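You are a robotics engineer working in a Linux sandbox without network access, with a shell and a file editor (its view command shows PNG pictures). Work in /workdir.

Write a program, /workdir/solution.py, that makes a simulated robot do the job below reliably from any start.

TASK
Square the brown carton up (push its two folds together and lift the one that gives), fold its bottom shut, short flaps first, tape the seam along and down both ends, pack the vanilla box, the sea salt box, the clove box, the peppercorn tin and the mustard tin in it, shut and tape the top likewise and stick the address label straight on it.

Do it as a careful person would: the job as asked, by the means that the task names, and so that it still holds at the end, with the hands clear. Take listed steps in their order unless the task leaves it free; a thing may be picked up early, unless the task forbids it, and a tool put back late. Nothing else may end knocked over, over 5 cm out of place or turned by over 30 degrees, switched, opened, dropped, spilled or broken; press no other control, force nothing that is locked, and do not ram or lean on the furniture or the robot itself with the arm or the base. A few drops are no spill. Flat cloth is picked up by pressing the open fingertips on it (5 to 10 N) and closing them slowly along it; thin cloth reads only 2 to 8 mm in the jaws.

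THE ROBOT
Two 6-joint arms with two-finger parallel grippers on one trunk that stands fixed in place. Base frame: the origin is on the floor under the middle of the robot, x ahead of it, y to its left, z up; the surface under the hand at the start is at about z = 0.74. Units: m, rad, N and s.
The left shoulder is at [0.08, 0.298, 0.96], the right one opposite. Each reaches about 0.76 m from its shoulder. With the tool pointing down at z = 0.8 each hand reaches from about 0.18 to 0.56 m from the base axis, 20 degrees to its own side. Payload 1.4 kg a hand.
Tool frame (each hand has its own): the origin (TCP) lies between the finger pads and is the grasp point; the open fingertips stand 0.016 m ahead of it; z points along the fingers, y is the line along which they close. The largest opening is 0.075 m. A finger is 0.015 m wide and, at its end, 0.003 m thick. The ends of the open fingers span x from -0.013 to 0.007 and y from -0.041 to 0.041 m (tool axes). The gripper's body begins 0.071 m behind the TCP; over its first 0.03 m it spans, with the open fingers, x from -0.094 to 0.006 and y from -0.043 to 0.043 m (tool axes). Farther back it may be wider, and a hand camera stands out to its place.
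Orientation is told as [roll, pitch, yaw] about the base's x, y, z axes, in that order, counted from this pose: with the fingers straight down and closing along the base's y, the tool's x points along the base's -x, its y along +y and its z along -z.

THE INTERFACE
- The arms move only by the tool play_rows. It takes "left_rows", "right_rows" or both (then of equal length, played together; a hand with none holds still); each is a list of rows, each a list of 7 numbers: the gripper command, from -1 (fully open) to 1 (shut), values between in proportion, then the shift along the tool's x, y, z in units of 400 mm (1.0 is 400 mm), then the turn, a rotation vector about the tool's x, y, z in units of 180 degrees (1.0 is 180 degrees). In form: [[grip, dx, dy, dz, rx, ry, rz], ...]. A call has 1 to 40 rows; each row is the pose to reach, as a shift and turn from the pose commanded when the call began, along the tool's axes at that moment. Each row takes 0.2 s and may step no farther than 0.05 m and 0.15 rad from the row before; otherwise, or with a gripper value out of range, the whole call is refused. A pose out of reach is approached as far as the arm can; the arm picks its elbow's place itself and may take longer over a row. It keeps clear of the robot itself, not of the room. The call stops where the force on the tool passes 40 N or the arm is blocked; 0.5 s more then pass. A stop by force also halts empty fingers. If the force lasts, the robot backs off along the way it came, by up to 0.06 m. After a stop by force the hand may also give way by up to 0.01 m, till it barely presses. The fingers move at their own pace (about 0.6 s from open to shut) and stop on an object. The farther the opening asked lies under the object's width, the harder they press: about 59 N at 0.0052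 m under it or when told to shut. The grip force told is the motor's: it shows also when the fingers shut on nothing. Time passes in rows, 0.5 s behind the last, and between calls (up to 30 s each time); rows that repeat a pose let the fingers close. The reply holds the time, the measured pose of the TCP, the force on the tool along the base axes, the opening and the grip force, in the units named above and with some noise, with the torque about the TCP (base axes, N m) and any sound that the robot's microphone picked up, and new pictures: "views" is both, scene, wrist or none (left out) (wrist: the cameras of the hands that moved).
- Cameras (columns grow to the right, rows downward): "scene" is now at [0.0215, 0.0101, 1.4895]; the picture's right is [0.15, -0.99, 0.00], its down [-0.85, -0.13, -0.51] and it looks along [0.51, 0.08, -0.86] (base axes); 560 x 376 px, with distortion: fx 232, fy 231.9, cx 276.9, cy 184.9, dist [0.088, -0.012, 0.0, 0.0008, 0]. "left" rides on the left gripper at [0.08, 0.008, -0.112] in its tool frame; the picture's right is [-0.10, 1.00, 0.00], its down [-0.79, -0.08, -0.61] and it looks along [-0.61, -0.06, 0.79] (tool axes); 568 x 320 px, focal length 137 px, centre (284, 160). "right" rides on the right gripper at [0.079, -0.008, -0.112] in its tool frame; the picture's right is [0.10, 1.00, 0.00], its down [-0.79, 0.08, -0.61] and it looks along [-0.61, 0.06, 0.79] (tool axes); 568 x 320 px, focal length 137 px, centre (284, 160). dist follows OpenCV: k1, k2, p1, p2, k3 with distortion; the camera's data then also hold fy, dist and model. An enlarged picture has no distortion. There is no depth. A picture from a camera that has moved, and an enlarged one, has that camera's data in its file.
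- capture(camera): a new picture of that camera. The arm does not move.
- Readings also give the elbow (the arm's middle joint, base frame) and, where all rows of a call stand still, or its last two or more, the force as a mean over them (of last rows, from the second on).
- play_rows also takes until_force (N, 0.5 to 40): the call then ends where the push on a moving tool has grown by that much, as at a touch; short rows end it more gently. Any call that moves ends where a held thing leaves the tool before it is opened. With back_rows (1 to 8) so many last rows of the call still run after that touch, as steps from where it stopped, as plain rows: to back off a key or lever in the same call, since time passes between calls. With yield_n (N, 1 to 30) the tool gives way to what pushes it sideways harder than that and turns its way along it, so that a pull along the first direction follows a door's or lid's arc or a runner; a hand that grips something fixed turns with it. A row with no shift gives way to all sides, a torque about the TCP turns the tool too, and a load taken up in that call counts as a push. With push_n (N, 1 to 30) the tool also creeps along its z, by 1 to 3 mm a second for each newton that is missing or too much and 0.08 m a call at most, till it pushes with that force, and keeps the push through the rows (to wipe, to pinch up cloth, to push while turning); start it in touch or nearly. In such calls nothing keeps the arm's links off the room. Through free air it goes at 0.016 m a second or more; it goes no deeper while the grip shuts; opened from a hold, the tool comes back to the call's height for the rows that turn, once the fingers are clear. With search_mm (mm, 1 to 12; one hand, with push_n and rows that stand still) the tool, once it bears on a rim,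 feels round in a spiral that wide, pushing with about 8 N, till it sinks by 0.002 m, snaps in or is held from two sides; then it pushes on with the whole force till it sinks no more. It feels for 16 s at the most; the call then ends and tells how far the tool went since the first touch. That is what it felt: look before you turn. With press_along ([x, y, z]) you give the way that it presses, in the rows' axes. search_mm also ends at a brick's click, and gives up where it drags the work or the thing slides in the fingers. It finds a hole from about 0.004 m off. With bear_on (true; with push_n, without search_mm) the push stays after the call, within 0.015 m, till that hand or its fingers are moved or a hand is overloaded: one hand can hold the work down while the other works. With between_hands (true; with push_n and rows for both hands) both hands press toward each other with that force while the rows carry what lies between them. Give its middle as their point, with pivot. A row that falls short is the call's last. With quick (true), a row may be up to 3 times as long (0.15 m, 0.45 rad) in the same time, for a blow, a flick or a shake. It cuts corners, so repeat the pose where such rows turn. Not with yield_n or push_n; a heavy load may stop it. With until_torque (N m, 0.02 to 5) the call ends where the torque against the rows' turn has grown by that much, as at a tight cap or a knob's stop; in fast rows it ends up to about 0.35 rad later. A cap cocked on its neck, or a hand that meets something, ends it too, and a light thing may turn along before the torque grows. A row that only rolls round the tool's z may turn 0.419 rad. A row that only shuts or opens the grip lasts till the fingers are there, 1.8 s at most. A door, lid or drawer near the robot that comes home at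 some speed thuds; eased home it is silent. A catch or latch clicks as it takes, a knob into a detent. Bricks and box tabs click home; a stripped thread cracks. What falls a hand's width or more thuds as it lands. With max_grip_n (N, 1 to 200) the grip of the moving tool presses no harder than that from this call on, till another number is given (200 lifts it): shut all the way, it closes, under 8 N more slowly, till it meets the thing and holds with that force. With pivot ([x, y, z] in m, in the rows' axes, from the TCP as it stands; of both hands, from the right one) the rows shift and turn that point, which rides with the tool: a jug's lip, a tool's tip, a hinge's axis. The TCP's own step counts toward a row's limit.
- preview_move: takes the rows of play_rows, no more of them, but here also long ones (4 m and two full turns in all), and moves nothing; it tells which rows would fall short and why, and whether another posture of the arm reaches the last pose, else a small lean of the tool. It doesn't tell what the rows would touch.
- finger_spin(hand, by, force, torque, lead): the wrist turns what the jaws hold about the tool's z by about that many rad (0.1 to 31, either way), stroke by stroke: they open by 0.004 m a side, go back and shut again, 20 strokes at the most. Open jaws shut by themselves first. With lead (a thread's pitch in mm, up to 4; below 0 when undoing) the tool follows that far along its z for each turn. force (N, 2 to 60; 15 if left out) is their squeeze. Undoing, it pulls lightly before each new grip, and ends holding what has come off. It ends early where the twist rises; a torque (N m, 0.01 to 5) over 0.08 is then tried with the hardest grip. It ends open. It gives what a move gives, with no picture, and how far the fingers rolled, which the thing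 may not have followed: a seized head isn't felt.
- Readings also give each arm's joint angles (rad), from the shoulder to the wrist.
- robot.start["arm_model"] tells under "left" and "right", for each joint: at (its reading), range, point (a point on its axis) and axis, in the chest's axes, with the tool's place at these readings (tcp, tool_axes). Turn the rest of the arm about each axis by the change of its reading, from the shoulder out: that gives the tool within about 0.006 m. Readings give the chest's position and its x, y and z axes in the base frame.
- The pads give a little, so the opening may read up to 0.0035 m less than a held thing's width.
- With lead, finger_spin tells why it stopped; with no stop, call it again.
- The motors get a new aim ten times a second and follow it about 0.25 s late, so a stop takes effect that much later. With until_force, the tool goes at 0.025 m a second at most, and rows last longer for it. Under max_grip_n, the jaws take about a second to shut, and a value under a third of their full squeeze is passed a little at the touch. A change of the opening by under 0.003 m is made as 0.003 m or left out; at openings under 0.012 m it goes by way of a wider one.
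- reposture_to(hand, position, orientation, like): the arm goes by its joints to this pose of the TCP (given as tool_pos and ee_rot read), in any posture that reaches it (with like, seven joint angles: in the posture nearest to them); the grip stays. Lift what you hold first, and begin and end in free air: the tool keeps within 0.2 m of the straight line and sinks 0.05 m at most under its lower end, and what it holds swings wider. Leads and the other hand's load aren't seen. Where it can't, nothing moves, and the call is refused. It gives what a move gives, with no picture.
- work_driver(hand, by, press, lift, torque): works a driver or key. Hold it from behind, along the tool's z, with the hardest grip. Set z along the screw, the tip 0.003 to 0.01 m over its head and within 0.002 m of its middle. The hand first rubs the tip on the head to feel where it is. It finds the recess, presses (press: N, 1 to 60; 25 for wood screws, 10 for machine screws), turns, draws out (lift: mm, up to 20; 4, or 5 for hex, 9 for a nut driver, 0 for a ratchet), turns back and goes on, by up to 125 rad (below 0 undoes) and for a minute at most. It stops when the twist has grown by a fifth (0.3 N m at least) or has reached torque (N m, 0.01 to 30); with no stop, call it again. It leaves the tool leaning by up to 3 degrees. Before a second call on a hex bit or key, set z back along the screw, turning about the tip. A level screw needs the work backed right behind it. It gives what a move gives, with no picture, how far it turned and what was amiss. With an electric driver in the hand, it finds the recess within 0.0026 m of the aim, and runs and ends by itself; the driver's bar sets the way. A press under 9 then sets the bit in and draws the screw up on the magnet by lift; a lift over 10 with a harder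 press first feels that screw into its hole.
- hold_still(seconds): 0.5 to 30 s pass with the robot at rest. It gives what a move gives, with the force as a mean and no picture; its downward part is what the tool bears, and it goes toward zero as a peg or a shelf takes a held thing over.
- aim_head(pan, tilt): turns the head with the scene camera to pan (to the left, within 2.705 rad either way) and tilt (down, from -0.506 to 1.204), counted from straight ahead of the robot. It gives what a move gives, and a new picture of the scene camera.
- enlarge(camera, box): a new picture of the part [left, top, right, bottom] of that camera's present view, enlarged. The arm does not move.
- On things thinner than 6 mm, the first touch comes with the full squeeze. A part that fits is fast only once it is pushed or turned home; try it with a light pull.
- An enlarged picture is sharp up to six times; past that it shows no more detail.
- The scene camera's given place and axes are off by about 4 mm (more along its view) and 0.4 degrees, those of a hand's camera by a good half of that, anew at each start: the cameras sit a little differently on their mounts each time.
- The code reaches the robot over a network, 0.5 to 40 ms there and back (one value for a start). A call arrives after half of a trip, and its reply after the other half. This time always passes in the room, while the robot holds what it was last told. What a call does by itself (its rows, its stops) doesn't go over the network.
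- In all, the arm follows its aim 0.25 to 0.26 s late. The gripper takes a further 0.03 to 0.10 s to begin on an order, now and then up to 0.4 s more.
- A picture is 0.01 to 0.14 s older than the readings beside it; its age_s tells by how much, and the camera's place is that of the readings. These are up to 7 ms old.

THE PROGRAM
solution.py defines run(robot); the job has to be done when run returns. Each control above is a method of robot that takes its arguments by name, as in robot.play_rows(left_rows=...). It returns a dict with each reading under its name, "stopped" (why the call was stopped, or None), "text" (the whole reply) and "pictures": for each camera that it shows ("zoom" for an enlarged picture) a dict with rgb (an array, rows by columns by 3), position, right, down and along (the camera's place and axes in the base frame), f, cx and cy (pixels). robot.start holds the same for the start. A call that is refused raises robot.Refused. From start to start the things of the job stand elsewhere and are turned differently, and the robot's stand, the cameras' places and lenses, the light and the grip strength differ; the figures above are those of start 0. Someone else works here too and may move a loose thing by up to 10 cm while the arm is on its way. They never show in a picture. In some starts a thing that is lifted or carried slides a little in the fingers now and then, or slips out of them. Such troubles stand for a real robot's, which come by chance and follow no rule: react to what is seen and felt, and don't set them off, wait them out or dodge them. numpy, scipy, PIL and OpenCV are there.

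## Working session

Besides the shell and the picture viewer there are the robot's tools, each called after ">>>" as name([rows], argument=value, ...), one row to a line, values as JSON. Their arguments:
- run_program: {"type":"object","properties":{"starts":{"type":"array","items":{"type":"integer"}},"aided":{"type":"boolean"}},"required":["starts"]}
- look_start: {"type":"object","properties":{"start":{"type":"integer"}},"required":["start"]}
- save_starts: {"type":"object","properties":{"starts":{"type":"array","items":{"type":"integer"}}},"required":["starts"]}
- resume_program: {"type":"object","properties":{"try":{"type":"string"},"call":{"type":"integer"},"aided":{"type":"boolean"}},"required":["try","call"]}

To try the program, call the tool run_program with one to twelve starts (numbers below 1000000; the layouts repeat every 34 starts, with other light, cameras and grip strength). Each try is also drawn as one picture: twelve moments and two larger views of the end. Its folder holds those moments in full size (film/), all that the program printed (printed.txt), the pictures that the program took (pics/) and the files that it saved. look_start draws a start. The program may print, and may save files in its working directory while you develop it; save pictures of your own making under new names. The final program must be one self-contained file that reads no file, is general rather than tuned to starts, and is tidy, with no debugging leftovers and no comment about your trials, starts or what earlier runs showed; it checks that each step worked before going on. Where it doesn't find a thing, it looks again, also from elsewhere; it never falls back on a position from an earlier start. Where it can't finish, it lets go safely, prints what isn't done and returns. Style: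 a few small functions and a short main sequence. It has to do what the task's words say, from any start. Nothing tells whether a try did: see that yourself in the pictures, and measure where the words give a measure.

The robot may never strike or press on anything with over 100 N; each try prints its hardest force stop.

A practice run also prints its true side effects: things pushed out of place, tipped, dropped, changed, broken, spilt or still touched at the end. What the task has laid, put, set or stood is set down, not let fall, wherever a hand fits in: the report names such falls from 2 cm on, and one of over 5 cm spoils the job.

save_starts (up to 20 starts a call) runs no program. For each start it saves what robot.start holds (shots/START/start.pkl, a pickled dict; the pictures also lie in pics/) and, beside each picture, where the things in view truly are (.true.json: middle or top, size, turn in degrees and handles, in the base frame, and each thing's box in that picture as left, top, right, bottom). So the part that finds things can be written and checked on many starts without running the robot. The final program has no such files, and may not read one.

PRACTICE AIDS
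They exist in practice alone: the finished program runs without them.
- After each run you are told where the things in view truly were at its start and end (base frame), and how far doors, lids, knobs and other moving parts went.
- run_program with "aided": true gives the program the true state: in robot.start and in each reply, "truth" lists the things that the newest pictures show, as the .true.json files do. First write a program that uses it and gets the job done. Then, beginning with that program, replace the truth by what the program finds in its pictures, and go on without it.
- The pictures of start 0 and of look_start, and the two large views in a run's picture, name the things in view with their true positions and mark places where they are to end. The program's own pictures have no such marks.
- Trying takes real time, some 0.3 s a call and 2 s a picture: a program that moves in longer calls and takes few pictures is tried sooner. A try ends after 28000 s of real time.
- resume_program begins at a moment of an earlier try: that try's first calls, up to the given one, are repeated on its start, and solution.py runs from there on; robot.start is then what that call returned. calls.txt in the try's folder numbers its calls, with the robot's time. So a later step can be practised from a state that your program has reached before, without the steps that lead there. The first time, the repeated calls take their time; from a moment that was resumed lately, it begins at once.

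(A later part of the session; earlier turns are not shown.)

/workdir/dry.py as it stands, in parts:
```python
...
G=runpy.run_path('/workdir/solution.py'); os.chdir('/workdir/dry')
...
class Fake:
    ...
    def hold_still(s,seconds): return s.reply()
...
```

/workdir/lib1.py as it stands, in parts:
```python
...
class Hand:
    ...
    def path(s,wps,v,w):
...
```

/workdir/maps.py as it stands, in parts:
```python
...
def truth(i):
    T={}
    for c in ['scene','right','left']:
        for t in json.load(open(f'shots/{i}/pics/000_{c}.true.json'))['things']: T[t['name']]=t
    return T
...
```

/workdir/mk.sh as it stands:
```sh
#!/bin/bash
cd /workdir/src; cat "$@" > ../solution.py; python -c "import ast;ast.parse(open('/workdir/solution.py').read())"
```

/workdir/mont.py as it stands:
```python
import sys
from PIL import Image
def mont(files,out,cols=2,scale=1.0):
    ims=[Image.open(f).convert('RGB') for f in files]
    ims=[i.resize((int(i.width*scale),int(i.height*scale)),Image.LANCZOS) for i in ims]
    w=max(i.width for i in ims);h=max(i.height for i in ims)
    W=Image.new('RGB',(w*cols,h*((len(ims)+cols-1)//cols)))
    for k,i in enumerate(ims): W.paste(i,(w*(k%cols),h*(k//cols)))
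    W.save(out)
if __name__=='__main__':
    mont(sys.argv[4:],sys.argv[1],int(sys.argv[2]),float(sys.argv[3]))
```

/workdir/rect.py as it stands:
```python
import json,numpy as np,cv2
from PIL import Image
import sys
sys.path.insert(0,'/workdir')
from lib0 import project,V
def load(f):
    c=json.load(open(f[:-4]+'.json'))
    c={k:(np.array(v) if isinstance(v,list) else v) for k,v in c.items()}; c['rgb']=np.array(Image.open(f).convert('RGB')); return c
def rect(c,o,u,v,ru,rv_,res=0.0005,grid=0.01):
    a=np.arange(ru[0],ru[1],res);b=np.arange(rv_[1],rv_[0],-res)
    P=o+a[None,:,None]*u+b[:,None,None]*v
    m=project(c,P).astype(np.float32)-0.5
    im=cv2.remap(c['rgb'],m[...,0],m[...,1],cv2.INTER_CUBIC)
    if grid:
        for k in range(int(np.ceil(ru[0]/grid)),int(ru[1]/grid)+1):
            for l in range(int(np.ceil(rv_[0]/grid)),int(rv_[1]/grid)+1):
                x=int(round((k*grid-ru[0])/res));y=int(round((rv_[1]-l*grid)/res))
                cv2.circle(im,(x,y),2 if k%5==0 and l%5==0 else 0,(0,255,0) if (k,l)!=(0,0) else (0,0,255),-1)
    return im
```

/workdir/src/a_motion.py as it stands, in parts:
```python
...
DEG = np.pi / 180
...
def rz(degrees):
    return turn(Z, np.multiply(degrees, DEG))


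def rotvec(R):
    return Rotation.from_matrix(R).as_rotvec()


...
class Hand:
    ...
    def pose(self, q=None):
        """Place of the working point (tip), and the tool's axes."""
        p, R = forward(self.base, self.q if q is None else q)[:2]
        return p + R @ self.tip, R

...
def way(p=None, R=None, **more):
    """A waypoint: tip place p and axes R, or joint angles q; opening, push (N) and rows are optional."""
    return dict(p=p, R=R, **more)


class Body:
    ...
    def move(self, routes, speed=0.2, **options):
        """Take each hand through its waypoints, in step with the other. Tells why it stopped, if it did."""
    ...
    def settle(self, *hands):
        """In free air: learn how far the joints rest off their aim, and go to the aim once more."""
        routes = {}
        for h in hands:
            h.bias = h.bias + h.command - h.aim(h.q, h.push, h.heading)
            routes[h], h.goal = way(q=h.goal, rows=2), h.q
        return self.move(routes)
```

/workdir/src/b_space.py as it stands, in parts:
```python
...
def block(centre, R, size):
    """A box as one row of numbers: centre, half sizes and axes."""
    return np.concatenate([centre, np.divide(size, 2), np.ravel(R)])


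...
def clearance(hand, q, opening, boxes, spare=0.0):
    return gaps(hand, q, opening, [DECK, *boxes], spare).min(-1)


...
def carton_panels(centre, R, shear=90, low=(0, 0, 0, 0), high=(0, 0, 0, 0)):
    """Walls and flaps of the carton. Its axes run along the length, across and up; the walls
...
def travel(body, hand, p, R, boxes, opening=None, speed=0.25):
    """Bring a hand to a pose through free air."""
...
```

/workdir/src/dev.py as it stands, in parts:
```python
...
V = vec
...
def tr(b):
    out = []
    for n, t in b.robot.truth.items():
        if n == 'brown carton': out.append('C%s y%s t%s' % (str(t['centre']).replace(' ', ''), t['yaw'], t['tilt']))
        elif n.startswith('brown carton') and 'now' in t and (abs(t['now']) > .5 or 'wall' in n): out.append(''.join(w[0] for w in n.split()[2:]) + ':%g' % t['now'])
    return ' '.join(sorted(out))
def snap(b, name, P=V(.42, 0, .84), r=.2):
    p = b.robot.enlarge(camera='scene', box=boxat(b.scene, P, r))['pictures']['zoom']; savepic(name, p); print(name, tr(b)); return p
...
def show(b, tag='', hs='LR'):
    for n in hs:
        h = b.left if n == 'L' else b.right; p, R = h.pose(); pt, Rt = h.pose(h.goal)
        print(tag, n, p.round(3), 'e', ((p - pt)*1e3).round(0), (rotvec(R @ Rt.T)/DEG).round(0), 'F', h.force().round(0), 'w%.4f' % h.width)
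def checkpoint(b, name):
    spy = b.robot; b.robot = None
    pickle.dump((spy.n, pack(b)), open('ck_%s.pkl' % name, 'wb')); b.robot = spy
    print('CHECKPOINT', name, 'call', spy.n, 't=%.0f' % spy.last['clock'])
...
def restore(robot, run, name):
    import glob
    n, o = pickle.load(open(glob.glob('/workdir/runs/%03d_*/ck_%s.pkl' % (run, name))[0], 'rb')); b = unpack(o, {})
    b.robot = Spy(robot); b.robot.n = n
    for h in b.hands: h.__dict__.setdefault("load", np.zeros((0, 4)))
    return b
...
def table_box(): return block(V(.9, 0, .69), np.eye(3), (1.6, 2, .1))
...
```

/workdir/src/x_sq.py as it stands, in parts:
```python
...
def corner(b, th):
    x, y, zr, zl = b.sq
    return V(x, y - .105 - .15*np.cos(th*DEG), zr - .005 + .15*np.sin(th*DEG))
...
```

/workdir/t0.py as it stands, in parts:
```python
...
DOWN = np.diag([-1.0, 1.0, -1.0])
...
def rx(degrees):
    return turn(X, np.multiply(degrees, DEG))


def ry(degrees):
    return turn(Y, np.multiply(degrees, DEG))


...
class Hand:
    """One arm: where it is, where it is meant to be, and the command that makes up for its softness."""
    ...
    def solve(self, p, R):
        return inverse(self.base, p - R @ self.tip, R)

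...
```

```bash
cd /workdir; cat > src/e6.py <<'EOF'
def run(robot):
    b = restore(robot, 18, 'sq'); L, R = b.hands
    def over(ths, F=4):
        b.move({R: [way(corner(b, t), push=F*V(0, .2 - np.cos(t*DEG), -np.sin(t*DEG))) for t in ths]}); print(ths[-1], tr(b))
    over([90], 6)
    b.move({L: [way(push=(0, 0, 0)), way(L.pose()[0] + V(0, .2, .12))]}); print(tr(b))
    over(range(94, 135, 4)); checkpoint(b, 'o')
    b.robot.hold_still(seconds=30); b.robot.hold_still(seconds=30); print(tr(b))
    out = lambda t: corner(b, t) + .012*V(0, -np.cos(t*DEG), np.sin(t*DEG))
    over(range(130, 105, -4), 1)
    b.move({R: [way(out(100), push=(0, 0, 0)), way(out(90) + V(0, -.08, .02))]}, .05); print('R off', tr(b))
    for k in range(3): b.robot.hold_still(seconds=20); print(tr(b))
    snap(b, 'a2', V(.4, 0, .83))
EOF
./mk.sh a_motion.py b_space.py dev.py x_sq.py e6.py; python dry.py 30 2>&1 | grep -v '^$' | tail -2
```

```text
a2 
DRY OK t=11
```

>>> resume_program(try="018_start30", call=18, aided=true)

```text
start 30: the program ran to its end; ended at 165 s after 11 calls; force stops 0; side effects: none; picture: runs/023_start30/film.png
truly, at the start (base frame, m): brown carton middle [0.441, -0.007, 0.742], turned -90.0 degrees; vanilla box middle [0.63, 0.241, 0.753], turned 88.0 degrees; brown carton inside top [0.396, -0.007, 0.818], turned -90.0 degrees; sea salt box middle [0.624, 0.038, 0.76], turned -25.0 degrees; clove box middle [0.67, -0.112, 0.758], turned -67.0 degrees; peppercorn tin middle [0.475, 0.169, 0.76], turned 166.0 degrees; mustard tin middle [0.38, 0.342, 0.76], turned 124.0 degrees; address label middle [0.6, -0.375, 0.815], turned -90.0 degrees; brown carton back bottom flap middle [0.352, -0.157, 0.751], turned to 0.0 degrees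 (shut 90.0, open 0.0); brown carton back wall middle [0.441, -0.157, 0.751], turned to 178.0 degrees (shut 90.0, open 0.0); brown carton back top flap middle [0.529, -0.157, 0.751], turned to 0.0 degrees (shut 90.0, open 0.0); brown carton front bottom flap middle [0.352, -0.007, 0.742], turned to 0.0 degrees (shut 90.0, open 0.0); brown carton left bottom flap middle [0.356, 0.023, 0.748], turned to 0.0 degrees (shut 90.0, open 0.0); brown carton left wall middle [0.441, 0.023, 0.748], turned to 2.0 degrees (shut 90.0, open 0.0); brown carton left top flap middle [0.526, 0.023, 0.748], turned to 0.0 degrees (shut 90.0, open 0.0); label feeder middle [0.626, -0.375, 0.777], turned -90.0 degrees
truly, at the end (base frame, m): brown carton middle [0.442, -0.001, 0.742], turned -91.0 degrees; vanilla box middle [0.63, 0.241, 0.753], turned 88.0 degrees; brown carton inside top [0.397, 0.0, 0.818], turned -91.0 degrees; clove box middle [0.67, -0.112, 0.758], turned -67.0 degrees; peppercorn tin middle [0.466, 0.419, 0.76], turned 167.0 degrees; mustard tin middle [0.38, 0.342, 0.76], turned 124.0 degrees; address label middle [0.6, -0.375, 0.815], turned -90.0 degrees; brown carton right wall middle [0.441, -0.104, 0.819], turned to 92.4 degrees (shut 90.0, open 0.0); brown carton right bottom flap middle [0.356, -0.103, 0.819], turned to 0.0 degrees (shut 90.0, open 0.0); brown carton right top flap middle [0.526, -0.105, 0.819], turned to 0.0 degrees (shut 90.0, open 0.0); brown carton left wall middle [0.443, 0.109, 0.819], turned to 92.4 degrees (shut 90.0, open 0.0); brown carton back wall middle [0.442, 0.006, 0.895], turned to 87.6 degrees (shut 90.0, open 0.0); brown carton left bottom flap middle [0.358, 0.11, 0.819], turned to -0.0 degrees (shut 90.0, open 0.0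); brown carton left top flap middle [0.528, 0.109, 0.819], turned to -0.0 degrees (shut 90.0, open 0.0); brown carton back bottom flap middle [0.353, 0.007, 0.895], turned to 0.0 degrees (shut 90.0, open 0.0); brown carton back top flap middle [0.531, 0.005, 0.895], turned to 0.0 degrees (shut 90.0, open 0.0)
truly, parts that move: brown carton back bottom flap turns from 90 (shut) to 0 (open) degrees: 0 at the start, 0 to 0 on the way, 0 at the end; brown carton back wall turns from 90 (shut) to 0 (open) degrees: 178 at the start, 45 to 178 on the way, 87.6 at the end; brown carton back top flap turns from 90 (shut) to 0 (open) degrees: 0 at the start, 0 to 0 on the way, 0 at the end; brown carton front bottom flap turns from 90 (shut) to 0 (open) degrees: 0 at the start, 0 to 0.2 on the way, 0.2 at the end; brown carton left bottom flap turns from 90 (shut) to 0 (open) degrees: 0 at the start, 0 to 0 on the way, -0 at the end; brown carton left wall turns from 90 (shut) to 0 (open) degrees: 2 at the start, 2 to 135 on the way, 92.4 at the end; brown carton left top flap turns from 90 (shut) to 0 (open) degrees: 0 at the start, 0 to 0 on the way, -0 at the end; brown carton right wall turns from 90 (shut) to 0 (open) degrees: 91.4 at the start, 90.4 to 135 on the way, 92.4 at the end
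90 C[0.441,-0.006,0.743] y-90.0 t1 bw:88.9 lw:91.1 rw:91.1
C[0.44,-0.006,0.742] y-90.0 t0 bw:89.6 lw:90.4 rw:90.4
134 C[0.441,-0.003,0.742] y-90.0 t0 bw:45 lw:135 rw:135
CHECKPOINT o call 21 t=37
C[0.442,-0.001,0.742] y-91.0 t0 bw:45 lw:135 rw:135
106 C[0.442,-0.001,0.742] y-91.0 t0 bw:74 lw:106 rw:106
R off C[0.442,-0.001,0.742] y-91.0 t0 bw:87.6 lw:92.4 rw:92.4
C[0.442,-0.001,0.742] y-91.0 t0 bw:87.6 lw:92.4 rw:92.4
C[0.442,-0.001,0.742] y-91.0 t0 bw:87.6 lw:92.4 rw:92.4
C[0.442,-0.001,0.742] y-91.0 t0 bw:87.6 lw:92.4 rw:92.4
a2 C[0.442,-0.001,0.742] y-91.0 t0 bw:87.6 lw:92.4 rw:92.4
```

```bash
cd /workdir
ls runs | tail -3; cat src/e6.py | head -3; tail -3 runs/023*/calls.txt
```

```text
021_start30
022_start30
023_start30
def run(robot):
    b = restore(robot, 18, 'sq'); L, R = b.hands
    def over(ths, F=4):
27 144.4 s hold_still
28 165.0 s hold_still
29 165.0 s enlarge
```

```bash
cd /workdir; cat src/a_motion.py src/b_space.py src/dev.py > t0.py; cat > t.py <<'EOF'
from t0 import *
s=pickle.load(open('shots/30/start.pkl','rb')); L=Hand('left',s); R=Hand('right',s)
L.tip=V(0,0,.016)
for cx in (.38,.42,.46,.5):
  res=[]
  for psi in range(0,360,15):
    for gam in range(-60,61,10):
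      # tool z toward -y, pair along tool y; tilt about pair axis; spin about wall normal
      Rg=ry(psi)@rx(-90)@DOWN@ry(gam)
      ms=[];cs=[]
      for z0,z1 in((.8185,.866),(.866,.8185)):
       for a,z in ((0,z0),(0,.9),(30,.9),(60,.9),(90,.9),(90,z1)):
        Rc=ry(a); C=V(cx,0,z); q,m=L.solve(C+V(0,.1085,0),Rc@Rg); ms.append(m)
        ob=[block(C,Rc,(.252,.217,.157) if z0<.85 else (.157,.217,.252)),table_box()]
        cs.append(clearance(L,q,.06,ob,spare=.06) if m>0 else 0)
      res.append((min(min(ms),.6)+min(min(cs),.01)*30,psi,gam,min(ms),min(cs),Rg[:,2].round(2),Rg[:,0].round(2)))
  res.sort(key=lambda r:-r[0]); print(cx)
  for r in res[:4]: print('  %.2f psi %d gam %d m %.2f c %.3f'%r[:5],r[5],r[6])
EOF
python t.py
```

```text
0.38
  0.54 psi 30 gam -20 m 0.24 c 0.010 [ 0.3  -0.94 -0.17] [-0.81 -0.34  0.47]
  0.50 psi 45 gam -20 m 0.23 c 0.009 [ 0.24 -0.94 -0.24] [-0.66 -0.34  0.66]
  0.47 psi 30 gam -30 m 0.17 c 0.018 [ 0.43 -0.87 -0.25] [-0.75 -0.5   0.43]
  0.42 psi 45 gam -30 m 0.12 c 0.021 [ 0.35 -0.87 -0.35] [-0.61 -0.5   0.61]
0.42
  0.60 psi 30 gam -20 m 0.31 c 0.010 [ 0.3  -0.94 -0.17] [-0.81 -0.34  0.47]
  0.59 psi 30 gam -30 m 0.29 c 0.018 [ 0.43 -0.87 -0.25] [-0.75 -0.5   0.43]
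  0.48 psi 30 gam -40 m 0.18 c 0.027 [ 0.56 -0.77 -0.32] [-0.66 -0.64  0.38]
  0.42 psi 210 gam 20 m 0.12 c 0.022 [ 0.3  -0.94 -0.17] [ 0.81  0.34 -0.47]
0.46
  0.57 psi 30 gam -20 m 0.27 c 0.010 [ 0.3  -0.94 -0.17] [-0.81 -0.34  0.47]
  0.51 psi 15 gam -20 m 0.21 c 0.015 [ 0.33 -0.94 -0.09] [-0.91 -0.34  0.24]
  0.46 psi 30 gam -30 m 0.16 c 0.018 [ 0.43 -0.87 -0.25] [-0.75 -0.5   0.43]
  0.42 psi 210 gam 20 m 0.12 c 0.022 [ 0.3  -0.94 -0.17] [ 0.81  0.34 -0.47]
0.5
  0.61 psi 15 gam -20 m 0.31 c 0.015 [ 0.33 -0.94 -0.09] [-0.91 -0.34  0.24]
  0.55 psi 15 gam -30 m 0.25 c 0.020 [ 0.48 -0.87 -0.13] [-0.84 -0.5   0.22]
  0.46 psi 15 gam -40 m 0.16 c 0.025 [ 0.62 -0.77 -0.17] [-0.74 -0.64  0.2 ]
  0.41 psi 30 gam -20 m 0.11 c 0.010 [ 0.3  -0.94 -0.17] [-0.81 -0.34  0.47]
```

```bash
cd /workdir; python maps.py; python -c "
from maps import *
for i in range(34):
    T=truth(i); f=lambda n:('%.2f %5.2f %4d'%(*T[n].get('centre',T[n].get('top'))[:2],T[n]['yaw']) if n in T else '       -       ')
    g=[n for n in T if 'gun' in n]
    print('%2d'%i,'C',f('brown carton inside'),'|lab',f('address label'),'|gun',f(g[0] if g else 'x'),'|',' '.join('%.2f,%.2f'%tuple(T[n]['centre'][:2]) for n in ('vanilla box','sea salt box','clove box','peppercorn tin','mustard tin') if n in T))
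"
```

```text
 0 C 0.39  0.07  -90 |lab 0.55 -0.28  -90 |gun        -        | 0.61,0.14 0.46,0.32 0.59,0.27 0.38,0.23 0.26,0.36
 1 C 0.24  0.07  -79 |lab 0.55 -0.25  -85 |gun        -        | 0.50,0.25 0.58,0.37 0.53,0.12 0.24,0.43 0.35,0.27
 2 C 0.41  0.04  -85 |lab 0.68 -0.31  -75 |gun        -        | 0.48,0.24 0.59,0.29 0.62,0.39 0.61,0.18 0.40,0.29
 3 C 0.32 -0.01  -76 |lab 0.46 -0.32  -74 |gun        -        | 0.58,0.26 0.33,0.29 0.42,0.21 0.31,0.19 0.42,0.35
 4 C 0.43  0.11  -95 |lab 0.68 -0.26  -80 |gun        -        | 0.66,0.20 0.67,0.32 0.56,0.34 0.58,0.50 0.57,0.23
 5 C 0.45 -0.03   -3 |lab 0.52 -0.25  -86 |gun 0.49 -0.43   15 | 0.39,0.28 0.68,0.41 0.50,0.32 0.65,0.32 0.52,0.44
 6 C 0.29 -0.06  -80 |lab 0.52 -0.36  -86 |gun        -        | 0.38,0.23 0.28,0.14 0.47,0.11 0.25,0.35 0.53,0.30
 7 C 0.38 -0.13  -17 |lab 0.59 -0.36 -103 |gun        -        | 0.56,0.18 0.44,0.26 0.38,0.37 0.26,0.15 0.29,0.35
 8 C 0.39  0.09  -95 |lab 0.60 -0.28  -90 |gun        -        | 0.59,0.23 0.59,0.43 0.66,0.06 0.47,0.44 0.39,0.26
 9 C 0.30  0.03  -72 |lab 0.47 -0.29  -87 |gun        -        | 0.49,0.38 0.52,0.20 0.26,0.32 0.27,0.45 0.39,0.25
10 C 0.40  0.13  -96 |lab 0.40 -0.20  -97 |gun 0.45 -0.38   -6 | 0.22,0.29 0.54,0.36 0.44,0.39 0.30,0.29 0.36,0.48
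11 C 0.41 -0.08  -87 |lab 0.62 -0.41  -92 |gun        -        | 0.41,0.30 0.53,0.25 0.52,0.11 0.61,0.18 0.41,0.15
12 C 0.37 -0.03  -98 |lab 0.59 -0.27 -120 |gun 0.56 -0.48    1 | 0.50,0.25 0.61,0.36 0.35,0.29 0.59,0.13 0.67,0.28
13 C 0.43  0.02  -90 |lab 0.60 -0.33  -90 |gun        -        | 0.44,0.29 0.57,0.36 0.59,0.17 0.31,0.17 0.40,0.18
14 C 0.47 -0.09 -112 |lab 0.60 -0.41  -77 |gun        -        | 0.56,0.34 0.67,0.08 0.44,0.14 0.70,0.18 0.54,0.10
15 C 0.38 -0.01  -84 |lab 0.54 -0.31  -83 |gun        -        | 0.39,0.19 0.54,0.29 0.53,0.16 0.55,0.41 0.41,0.43
16 C 0.35  0.03 -105 |lab 0.61 -0.27  -82 |gun 0.37 -0.41   11 | 0.26,0.31 0.42,0.24 0.51,0.26 0.20,0.10 0.42,0.36
17 C 0.37 -0.00  -75 |lab 0.63 -0.30  -80 |gun        -        | 0.38,0.44 0.69,0.07 0.54,0.29 0.42,0.23 0.60,0.14
18 C 0.38  0.14 -132 |lab 0.45 -0.21  -88 |gun 0.46 -0.38  -11 | 0.41,0.35 0.41,0.53 0.39,0.45 0.28,0.46 0.54,0.43
19 C 0.36  0.13 -116 |lab 0.47 -0.27  -84 |gun 0.46 -0.42   -8 | 0.33,0.38 0.50,0.45 0.58,0.18 0.38,0.48 0.46,0.32
20 C 0.37  0.09  -73 |lab 0.65 -0.31 -102 |gun        -        | 0.42,0.38 0.56,0.20 0.52,0.34 0.69,0.37 0.33,0.41
21 C 0.32 -0.01  -81 |lab 0.55 -0.29  -96 |gun        -        | 0.45,0.42 0.50,0.21 0.39,0.23 0.30,0.26 0.55,0.31
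22 C 0.42  0.14  -90 |lab 0.60 -0.18  -95 |gun        -        | 0.67,0.30 0.53,0.56 0.43,0.36 0.56,0.38 0.43,0.49
23 C 0.47 -0.03  -94 |lab 0.60 -0.36  -92 |gun        -        | 0.43,0.24 0.58,0.16 0.50,0.37 0.32,0.15 0.28,0.27
24 C 0.49  0.09 -109 |lab 0.67 -0.17  -92 |gun        -        | 0.48,0.33 0.69,0.22 0.74,0.37 0.62,0.35 0.42,0.51
25 C 0.40 -0.01 -115 |lab 0.60 -0.34  -89 |gun        -        | 0.52,0.17 0.35,0.18 0.60,-0.14 0.28,0.31 0.55,0.38
26 C 0.38 -0.03  -85 |lab 0.59 -0.35  -94 |gun        -        | 0.48,0.16 0.66,0.17 0.59,0.09 0.45,0.32 0.64,0.32
27 C 0.27 -0.10  -92 |lab 0.50 -0.42  -90 |gun 0.39 -0.55    5 | 0.57,0.16 0.25,0.30 0.52,-0.11 0.50,0.21 0.38,0.20
28 C 0.45  0.12 -122 |lab 0.59 -0.21  -98 |gun        -        | 0.69,0.38 0.50,0.38 0.57,0.27 0.38,0.30 0.37,0.40
29 C 0.41 -0.01  -65 |lab 0.57 -0.31 -100 |gun        -        | 0.50,0.41 0.55,0.28 0.39,0.18 0.38,0.43 0.35,0.30
30 C 0.40 -0.01  -90 |lab 0.60 -0.38  -90 |gun        -        | 0.63,0.24 0.62,0.04 0.67,-0.11 0.47,0.17 0.38,0.34
31 C 0.41  0.10  -98 |lab 0.59 -0.20  -93 |gun        -        | 0.41,0.30 0.55,0.46 0.61,0.28 0.44,0.49 0.53,0.34
32 C 0.41  0.02 -122 |lab 0.66 -0.29  -90 |gun        -        | 0.30,0.18 0.66,0.34 0.33,0.41 0.32,0.31 0.50,0.39
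33 C 0.38  0.00 -108 |lab 0.55 -0.30  -95 |gun 0.44 -0.44   -2 | 0.56,0.17 0.55,0.29 0.52,0.38 0.43,0.26 0.27,0.20
```

View /workdir/pics/a.png

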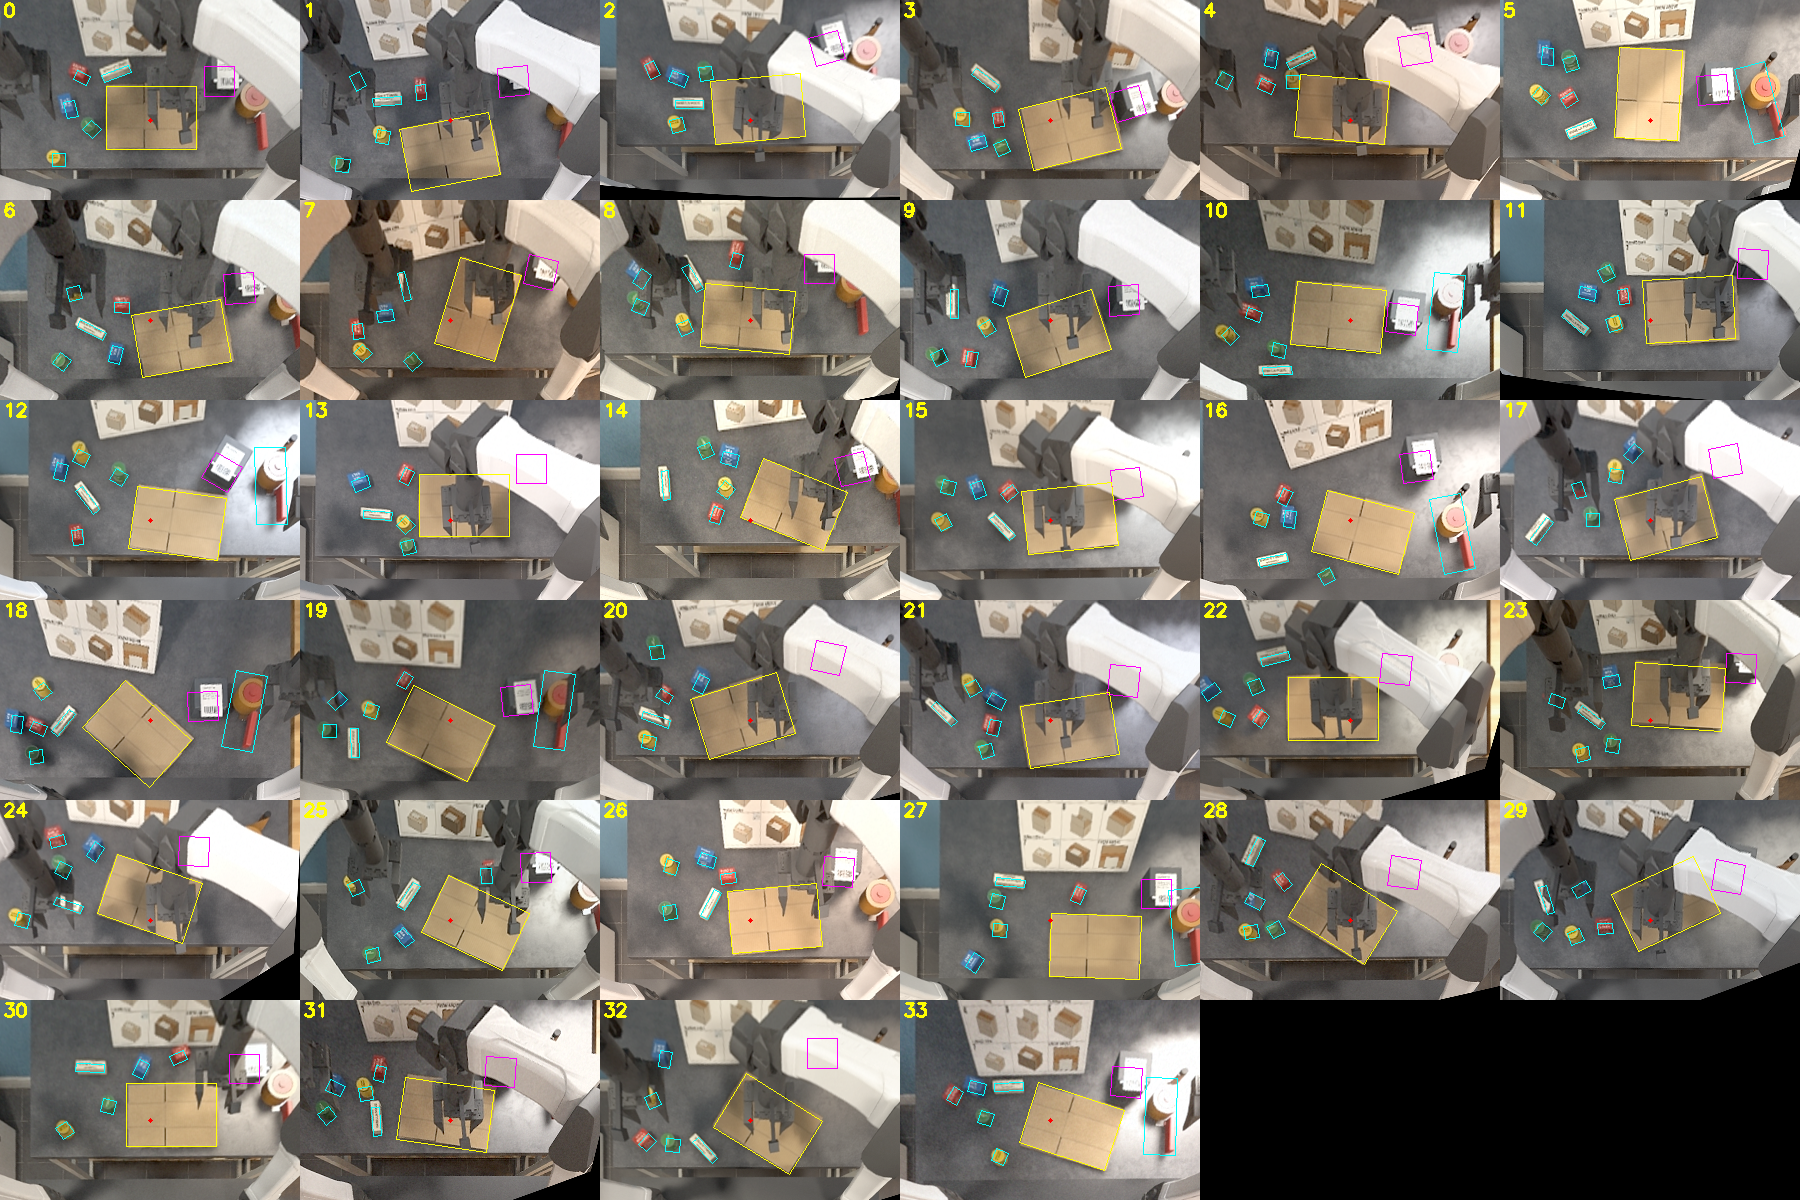

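```bash
cd /workdir; cat >> src/dev.py <<'EOF'
SIDES = ('front', 'left', 'back', 'right')
def true_carton(truth):
    g = lambda n: truth.get('brown carton ' + n)
    lw = next((f(g(n)['now']) for n, f in (('left wall', float), ('right wall', float), ('back wall', lambda a: 180 - a)) if g(n)), 90.)
    low, high = ([g('%s %s flap' % (s, e))['now'] if g('%s %s flap' % (s, e)) else np.nan for s in SIDES] for e in ('bottom', 'top'))
    P = carton_panels(np.zeros(3), np.eye(3), 180 - lw, np.nan_to_num(low), np.nan_to_num(high)); A, B = [], []
    for i, s in enumerate(SIDES):
        for k, t in enumerate((g(s + ' wall') if i else truth.get('brown carton'), g(s + ' bottom flap'), g(s + ' top flap'))):
            if t: A.append(P[3*i + k][:3]); B.append(t['centre'])
    if len(A) < 3: return None
    A, B = np.array(A), np.array(B); R = Rotation.align_vectors(B - B.mean(0), A - A.mean(0))[0].as_matrix()
    return B.mean(0) - R @ A.mean(0), R, lw, np.array(low), np.array(high)
def tr(b):
    c = true_carton(b.robot.truth)
    if c is None: return 'carton unseen'
    f = lambda a: ','.join('?' if np.isnan(x) else '%.0f' % x for x in a); k = np.abs(c[1][2]).argmax()
    return 'C%s yaw%.1f up%s%s tilt%.0f lw%.1f bot %s top %s' % (c[0].round(3), np.degrees(np.arctan2(-c[1][0, 0], c[1][1, 0])), '+-'[int(c[1][2, k] < 0)], 'xyz'[k], np.degrees(np.arccos(min(1, abs(c[1][2, k])))), c[2], f(c[3]), f(c[4]))
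EOF
cat > src/x_turn.py <<'EOF'
MIRROR = np.diag([1., -1, 1])
def mirror(R): return MIRROR @ R @ MIRROR
def roll_over(b, to, z1, psi=30, gam=-25, squeeze=5):
    L, R = b.hands
    C, RC, lw, low, high = true_carton(b.robot.truth)
    panels = carton_panels(C, RC, 180 - lw, np.nan_to_num(low), np.nan_to_num(high)) + [table_box()]
    F0 = rz(np.degrees(np.arctan2(-RC[0, 0], RC[1, 0])))
    Rg = ry(psi) @ rx(-90) @ DOWN @ ry(gam); G = {L: Rg, R: mirror(Rg)}
    def both(C, F, gap=0., push=0., **k):
        return {h: way(C + F @ Y*h.sign*(.1085 + gap), F @ G[h], push=-push*h.sign*(F @ Y), **k) for h in b.hands}
    def go(legs, v): return b.move({h: [l[h] for l in legs] for h in b.hands}, v)
    for h in b.hands:
        h.tip = V(.005, 0, .016); w = both(C, F0, .03)[h]; travel(b, h, w['p'], w['R'], panels, .06)
    b.settle(L, R)
    go([both(C, F0), both(C, F0, 0, squeeze, rows=3)], .05); show(b); print(tr(b))
    up = lambda t: V(*(C[:2] + t*(np.array(to) - C[:2])), .905)
    go([both(up(0), F0, 0, squeeze)] + [both(up(t), rz((1 - t)*np.degrees(rotvec(F0)[2])) @ ry(90*t), 0, squeeze) for t in np.linspace(0, 1, 7)[1:]], .1); show(b); print(tr(b))
    go([both(V(*to, z1), ry(90), 0, squeeze)], .05); show(b); print(tr(b))
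    go([both(V(*to, z1), ry(90), 0, 0), both(V(*to, z1), ry(90), .04)], .05)
    snap(b, 'turned', V(*to, .87))
EOF
cat > src/e6.py <<'EOF'
def run(robot):
    b = restore(robot, 23, 'o'); L, R = b.hands
    def over(ths, F=4):
        b.move({R: [way(corner(b, t), push=F*V(0, .2 - np.cos(t*DEG), -np.sin(t*DEG))) for t in ths]}); print(ths[-1], tr(b))
    b.robot.hold_still(seconds=30); print(tr(b))
    out = lambda t: corner(b, t) + .012*V(0, -np.cos(t*DEG), np.sin(t*DEG))
    over(range(130, 105, -4), 1)
    b.move({R: [way(out(100), push=(0, 0, 0)), way(out(90) + V(0, -.08, .02))]}, .05); snap(b, 'a0')
    checkpoint(b, 'tube')
    roll_over(b, (.42, 0), .8655)
    checkpoint(b, 'up')
EOF
sed -i 's/    def enlarge(s,camera,box): .*/    def enlarge(s,camera,box): return s.reply(pictures={"zoom":st["pictures"][camera]})/' dry.py
./mk.sh a_motion.py b_space.py dev.py x_sq.py x_turn.py e6.py; python - <<'EOF'
import sys; sys.path.insert(0,'/workdir')
from solution import *
from maps import truth
print(true_carton(truth(30)))
EOF
```

```text
(array([ 0.4408, -0.0069,  0.8187]), array([[ 0.0007,  0.0002,  1.    ],
       [ 1.    ,  0.002 , -0.0007],
       [-0.002 ,  1.    , -0.0002]]), 2.0, array([ 0.,  0.,  0., nan]), array([nan,  0.,  0., nan]))
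```

>>> resume_program(try="023_start30", call=21, aided=true)

```text
start 30: the program ran to its end; ended at 91 s after 12 calls; force stops 0; side effects: none; picture: runs/024_start30/film.png
truly, at the start (base frame, m): brown carton middle [0.441, -0.007, 0.742], turned -90.0 degrees; vanilla box middle [0.63, 0.241, 0.753], turned 88.0 degrees; brown carton inside top [0.396, -0.007, 0.818], turned -90.0 degrees; sea salt box middle [0.624, 0.038, 0.76], turned -25.0 degrees; clove box middle [0.67, -0.112, 0.758], turned -67.0 degrees; peppercorn tin middle [0.475, 0.169, 0.76], turned 166.0 degrees; mustard tin middle [0.38, 0.342, 0.76], turned 124.0 degrees; address label middle [0.6, -0.375, 0.815], turned -90.0 degrees; brown carton back bottom flap middle [0.352, -0.157, 0.751], turned to 0.0 degrees (shut 90.0, open 0.0); brown carton back wall middle [0.441, -0.157, 0.751], turned to 178.0 degrees (shut 90.0, open 0.0); brown carton back top flap middle [0.529, -0.157, 0.751], turned to 0.0 degrees (shut 90.0, open 0.0); brown carton front bottom flap middle [0.352, -0.007, 0.742], turned to 0.0 degrees (shut 90.0, open 0.0); brown carton left bottom flap middle [0.356, 0.023, 0.748], turned to 0.0 degrees (shut 90.0, open 0.0); brown carton left wall middle [0.441, 0.023, 0.748], turned to 2.0 degrees (shut 90.0, open 0.0); brown carton left top flap middle [0.526, 0.023, 0.748], turned to 0.0 degrees (shut 90.0, open 0.0); label feeder middle [0.626, -0.375, 0.777], turned -90.0 degrees
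truly, at the end (base frame, m): brown carton middle [0.344, -0.002, 0.866], turned -90.0 degrees; vanilla box middle [0.63, 0.241, 0.753], turned 88.0 degrees; brown carton inside top [0.421, -0.002, 0.911], turned -90.0 degrees; sea salt box middle [0.624, 0.038, 0.76], turned -25.0 degrees; clove box middle [0.67, -0.112, 0.758], turned -67.0 degrees; peppercorn tin middle [0.466, 0.419, 0.76], turned 167.0 degrees; mustard tin middle [0.38, 0.342, 0.76], turned 124.0 degrees; address label middle [0.6, -0.375, 0.815], turned -90.0 degrees; brown carton right wall middle [0.422, -0.108, 0.866], turned to 89.9 degrees (shut 90.0, open 0.0); brown carton left wall middle [0.421, 0.105, 0.866], turned to 89.9 degrees (shut 90.0, open 0.0); brown carton left top flap middle [0.421, 0.105, 0.782], turned to -0.0 degrees (shut 90.0, open 0.0); brown carton right bottom flap middle [0.422, -0.108, 0.951], turned to 0.0 degrees (shut 90.0, open 0.0); brown carton right top flap middle [0.422, -0.108, 0.782], turned to 0.0 degrees (shut 90.0, open 0.0); brown carton left bottom flap middle [0.421, 0.105, 0.951], turned to -0.0 degrees (shut 90.0, open 0.0); brown carton back wall middle [0.498, -0.001, 0.866], turned to 90.1 degrees (shut 90.0, open 0.0); brown carton back bottom flap middle [0.498, -0.001, 0.955], turned to 0.0 degrees (shut 90.0, open 0.0)
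truly, parts that move: brown carton back bottom flap turns from 90 (shut) to 0 (open) degrees: 0 at the start, 0 to 0 on the way, 0 at the end; brown carton back wall turns from 90 (shut) to 0 (open) degrees: 178 at the start, 45 to 178 on the way, 90.1 at the end; brown carton back top flap turns from 90 (shut) to 0 (open) degrees: 0 at the start, 0 to 1.7 on the way, 1.7 at the end; brown carton front bottom flap turns from 90 (shut) to 0 (open) degrees: 0 at the start, 0 to 0.2 on the way, 0.2 at the end; brown carton left bottom flap turns from 90 (shut) to 0 (open) degrees: 0 at the start, 0 to 0 on the way, -0 at the end; brown carton left wall turns from 90 (shut) to 0 (open) degrees: 2 at the start, 2 to 135 on the way, 89.9 at the end; brown carton left top flap turns from 90 (shut) to 0 (open) degrees: 0 at the start, 0 to 0 on the way, -0 at the end; brown carton right wall turns from 90 (shut) to 0 (open) degrees: 91.4 at the start, 89.9 to 135 on the way, 89.9 at the end
C[ 0.442 -0.001  0.819] yaw-0.6 up+y tilt0 lw135.0 bot 0,?,0,0 top ?,?,0,0
106 C[ 0.442 -0.001  0.819] yaw-0.5 up+y tilt0 lw106.4 bot 0,?,0,0 top ?,?,0,0
a0 C[ 0.442 -0.001  0.819] yaw-0.5 up+y tilt0 lw92.4 bot ?,-0,0,0 top ?,-0,?,0
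CHECKPOINT tube call 25 t=73
 L [0.442 0.108 0.821] e [-1.  1.  2.] [-1. -1. -0.] F [-0. -7. -3.] w0.0602
 R [ 0.44  -0.109  0.82 ] e [-1.  1.  2.] [ 0. -0.  0.] F [ 0.  6. -1.] w0.0595
C[ 0.442 -0.001  0.819] yaw-0.6 up+y tilt0 lw90.2 bot ?,-0,?,0 top ?,-0,0,0
 L [0.418 0.109 0.897] e [-2.  0. -8.] [ 1.  0. -1.] F [-1. -4.  2.] w0.0605
 R [ 0.418 -0.108  0.905] e [-2.  0. -0.] [-0. -0.  0.] F [0. 6. 0.] w0.0595
C[ 0.417 -0.001  0.896] yaw1.4 up-z tilt15 lw90.5 bot ?,-0,0,0 top ?,-0,?,0
 L [0.42  0.108 0.866] e [ 0. -1.  0.] [-1.  1.  0.] F [ 0. -6. -1.] w0.0605
 R [ 0.42  -0.109  0.866] e [-0. -1.  1.] [-0. -1.  1.] F [ 2.  8. -1.] w0.0595
C[ 0.422 -0.002  0.868] yaw0.9 up-z tilt1 lw89.9 bot ?,-0,?,0 top ?,-0,2,0
turned C[ 0.421 -0.001  0.866] yaw0.3 up-z tilt0 lw89.9 bot ?,-0,0,0 top ?,-0,?,0
CHECKPOINT up call 33 t=91
```

```bash
cd /workdir
cat src/a_motion.py src/b_space.py src/dev.py > t0.py; cat > t.py <<'EOF'
from t0 import *
s=pickle.load(open('shots/30/start.pkl','rb')); L=Hand('left',s); R=Hand('right',s)
def gun(d): # travel +Y frame, handle direction d from vertical toward +Y
    return rx(-d)@np.column_stack([-Z,-Y,-X])
def grasp(rev,beta):  # tool axes in gun frame
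    return ry(-beta)@DOWN@rz(180*rev)
res=[]
for h in (R,L):
 for rev in (0,1):
  for d0 in (-90,-60,-30):
   best=[]
   for beta in (-30,0,20,35,50,60):
    if rev and beta>40: continue
    for yaw in range(-180,180,15):
     for cx in (.36,.42,.48):
      for cy in (-.1,0,.1):
        path=[(-.14,-.06,d0),(-.12,0,max(d0,-60)),(-.105,.012,-20),(0,.012,0),(.105,.012,55),(.12,-.07,58),(.12,-.07,30)]
        P=[];Q=[]
        for H in (.92,.845):
         for sy,z,d in path:
            G=rz(yaw)@gun(d); P.append(V(cx,cy,H+z)+rz(yaw)@Y*sy+G@V(-.2,.033,0)); Q.append(G@grasp(rev,beta))
        m=h.solve(np.array(P),np.array(Q))[1]
        best.append((round(m.min(),2),beta,yaw,cx,cy))
   best.sort(reverse=True); print(h.side,'rev',rev,'d0',d0,[tuple(map(float,b)) for b in best[:4]])
EOF
python t.py
```

```text
right rev 0 d0 -90 [(-0.74, -30.0, 60.0, 0.48, 0.0), (-0.77, -30.0, 75.0, 0.36, 0.1), (-0.78, -30.0, 75.0, 0.42, 0.1), (-0.79, -30.0, 60.0, 0.42, 0.0)]
right rev 0 d0 -60 [(-0.67, 20.0, 60.0, 0.36, -0.1), (-0.74, -30.0, 60.0, 0.48, 0.0), (-0.77, -30.0, 75.0, 0.36, 0.1), (-0.78, 20.0, 0.0, 0.36, -0.1)]
right rev 0 d0 -30 [(-0.65, 20.0, 60.0, 0.42, -0.1), (-0.67, 20.0, 60.0, 0.36, -0.1), (-0.68, 20.0, 60.0, 0.48, -0.1), (-0.7, 20.0, 75.0, 0.36, 0.0)]
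right rev 1 d0 -90 [(0.39, 0.0, 45.0, 0.42, 0.1), (0.35, 20.0, 30.0, 0.48, 0.0), (0.34, 20.0, 45.0, 0.36, 0.1), (0.25, 0.0, 45.0, 0.42, 0.0)]
right rev 1 d0 -60 [(0.57, 0.0, 45.0, 0.48, 0.1), (0.45, 20.0, 45.0, 0.42, 0.1), (0.45, 0.0, 45.0, 0.42, 0.1), (0.44, 20.0, 30.0, 0.48, 0.0)]
right rev 1 d0 -30 [(0.57, 0.0, 45.0, 0.48, 0.1), (0.49, 20.0, 30.0, 0.48, -0.1), (0.48, 0.0, 45.0, 0.42, 0.1), (0.45, 20.0, 45.0, 0.42, 0.1)]
left rev 0 d0 -90 [(-0.76, -30.0, -30.0, 0.36, -0.1), (-0.79, -30.0, -15.0, 0.48, 0.0), (-0.82, -30.0, -15.0, 0.42, 0.0), (-0.83, -30.0, -30.0, 0.42, -0.1)]
left rev 0 d0 -60 [(-0.76, -30.0, -30.0, 0.36, -0.1), (-0.79, -30.0, -15.0, 0.48, 0.0), (-0.82, 20.0, 0.0, 0.42, 0.1), (-0.82, -30.0, -15.0, 0.42, 0.0)]
left rev 0 d0 -30 [(-0.58, 20.0, 0.0, 0.36, 0.1), (-0.69, 20.0, 0.0, 0.42, 0.1), (-0.7, 20.0, -15.0, 0.36, 0.0), (-0.74, 35.0, 0.0, 0.36, 0.1)]
left rev 1 d0 -90 [(0.3, 20.0, -45.0, 0.42, 0.0), (0.29, 20.0, -30.0, 0.48, 0.1), (0.21, 0.0, -45.0, 0.48, -0.1), (0.21, 0.0, -45.0, 0.42, -0.1)]
left rev 1 d0 -60 [(0.51, 0.0, -45.0, 0.48, -0.1), (0.4, 0.0, -45.0, 0.42, -0.1), (0.39, 20.0, -30.0, 0.48, 0.1), (0.36, 20.0, -45.0, 0.42, 0.0)]
left rev 1 d0 -30 [(0.63, 0.0, -45.0, 0.48, -0.1), (0.54, 20.0, -30.0, 0.48, 0.0), (0.54, 20.0, -30.0, 0.42, 0.0), (0.53, 20.0, -15.0, 0.48, 0.1)]
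```

```bash
cd /workdir; ls runs/00[4-8]*/*.png | tr '\n' ' '
```

```text
runs/004_start5/card.png runs/004_start5/card1.png runs/004_start5/card2.png runs/004_start5/card3.png runs/004_start5/card4.png runs/004_start5/carton.png runs/004_start5/feeder.png runs/004_start5/film.png runs/004_start5/gun.png runs/005_start5/a0.png runs/005_start5/a1.png runs/005_start5/a2.png runs/005_start5/a3.png runs/005_start5/a4.png runs/005_start5/a5.png runs/005_start5/a6.png runs/005_start5/a7.png runs/005_start5/a8.png runs/005_start5/a9.png runs/005_start5/b0.png runs/005_start5/b1.png runs/005_start5/b2.png runs/005_start5/b3.png runs/005_start5/b4.png runs/005_start5/b5.png runs/005_start5/film.png runs/006_start5/a0.png runs/006_start5/a1.png runs/006_start5/a2.png runs/006_start5/b0.png runs/006_start5/b1.png runs/006_start5/b2.png runs/006_start5/b3.png runs/006_start5/b4.png runs/006_start5/b5.png runs/006_start5/b6.png runs/006_start5/film.png runs/007_start0/a0.png runs/007_start0/a1.png runs/007_start0/a2.png runs/007_start0/a3.png runs/007_start0/a4.png runs/007_start0/a5.png runs/007_start0/a6.png runs/007_start0/film.png runs/008_start5/f.png runs/008_start5/film.png runs/008_start5/g.png runs/008_start5/k.png 
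```

```bash
cd /workdir/runs; python ../mont.py ../pics/m.png 3 0.85 004*/gun.png 005*/a3.png 005*/a7.png 006*/b1.png 006*/b3.png 006*/b5.png
```

```text
(no output)
```

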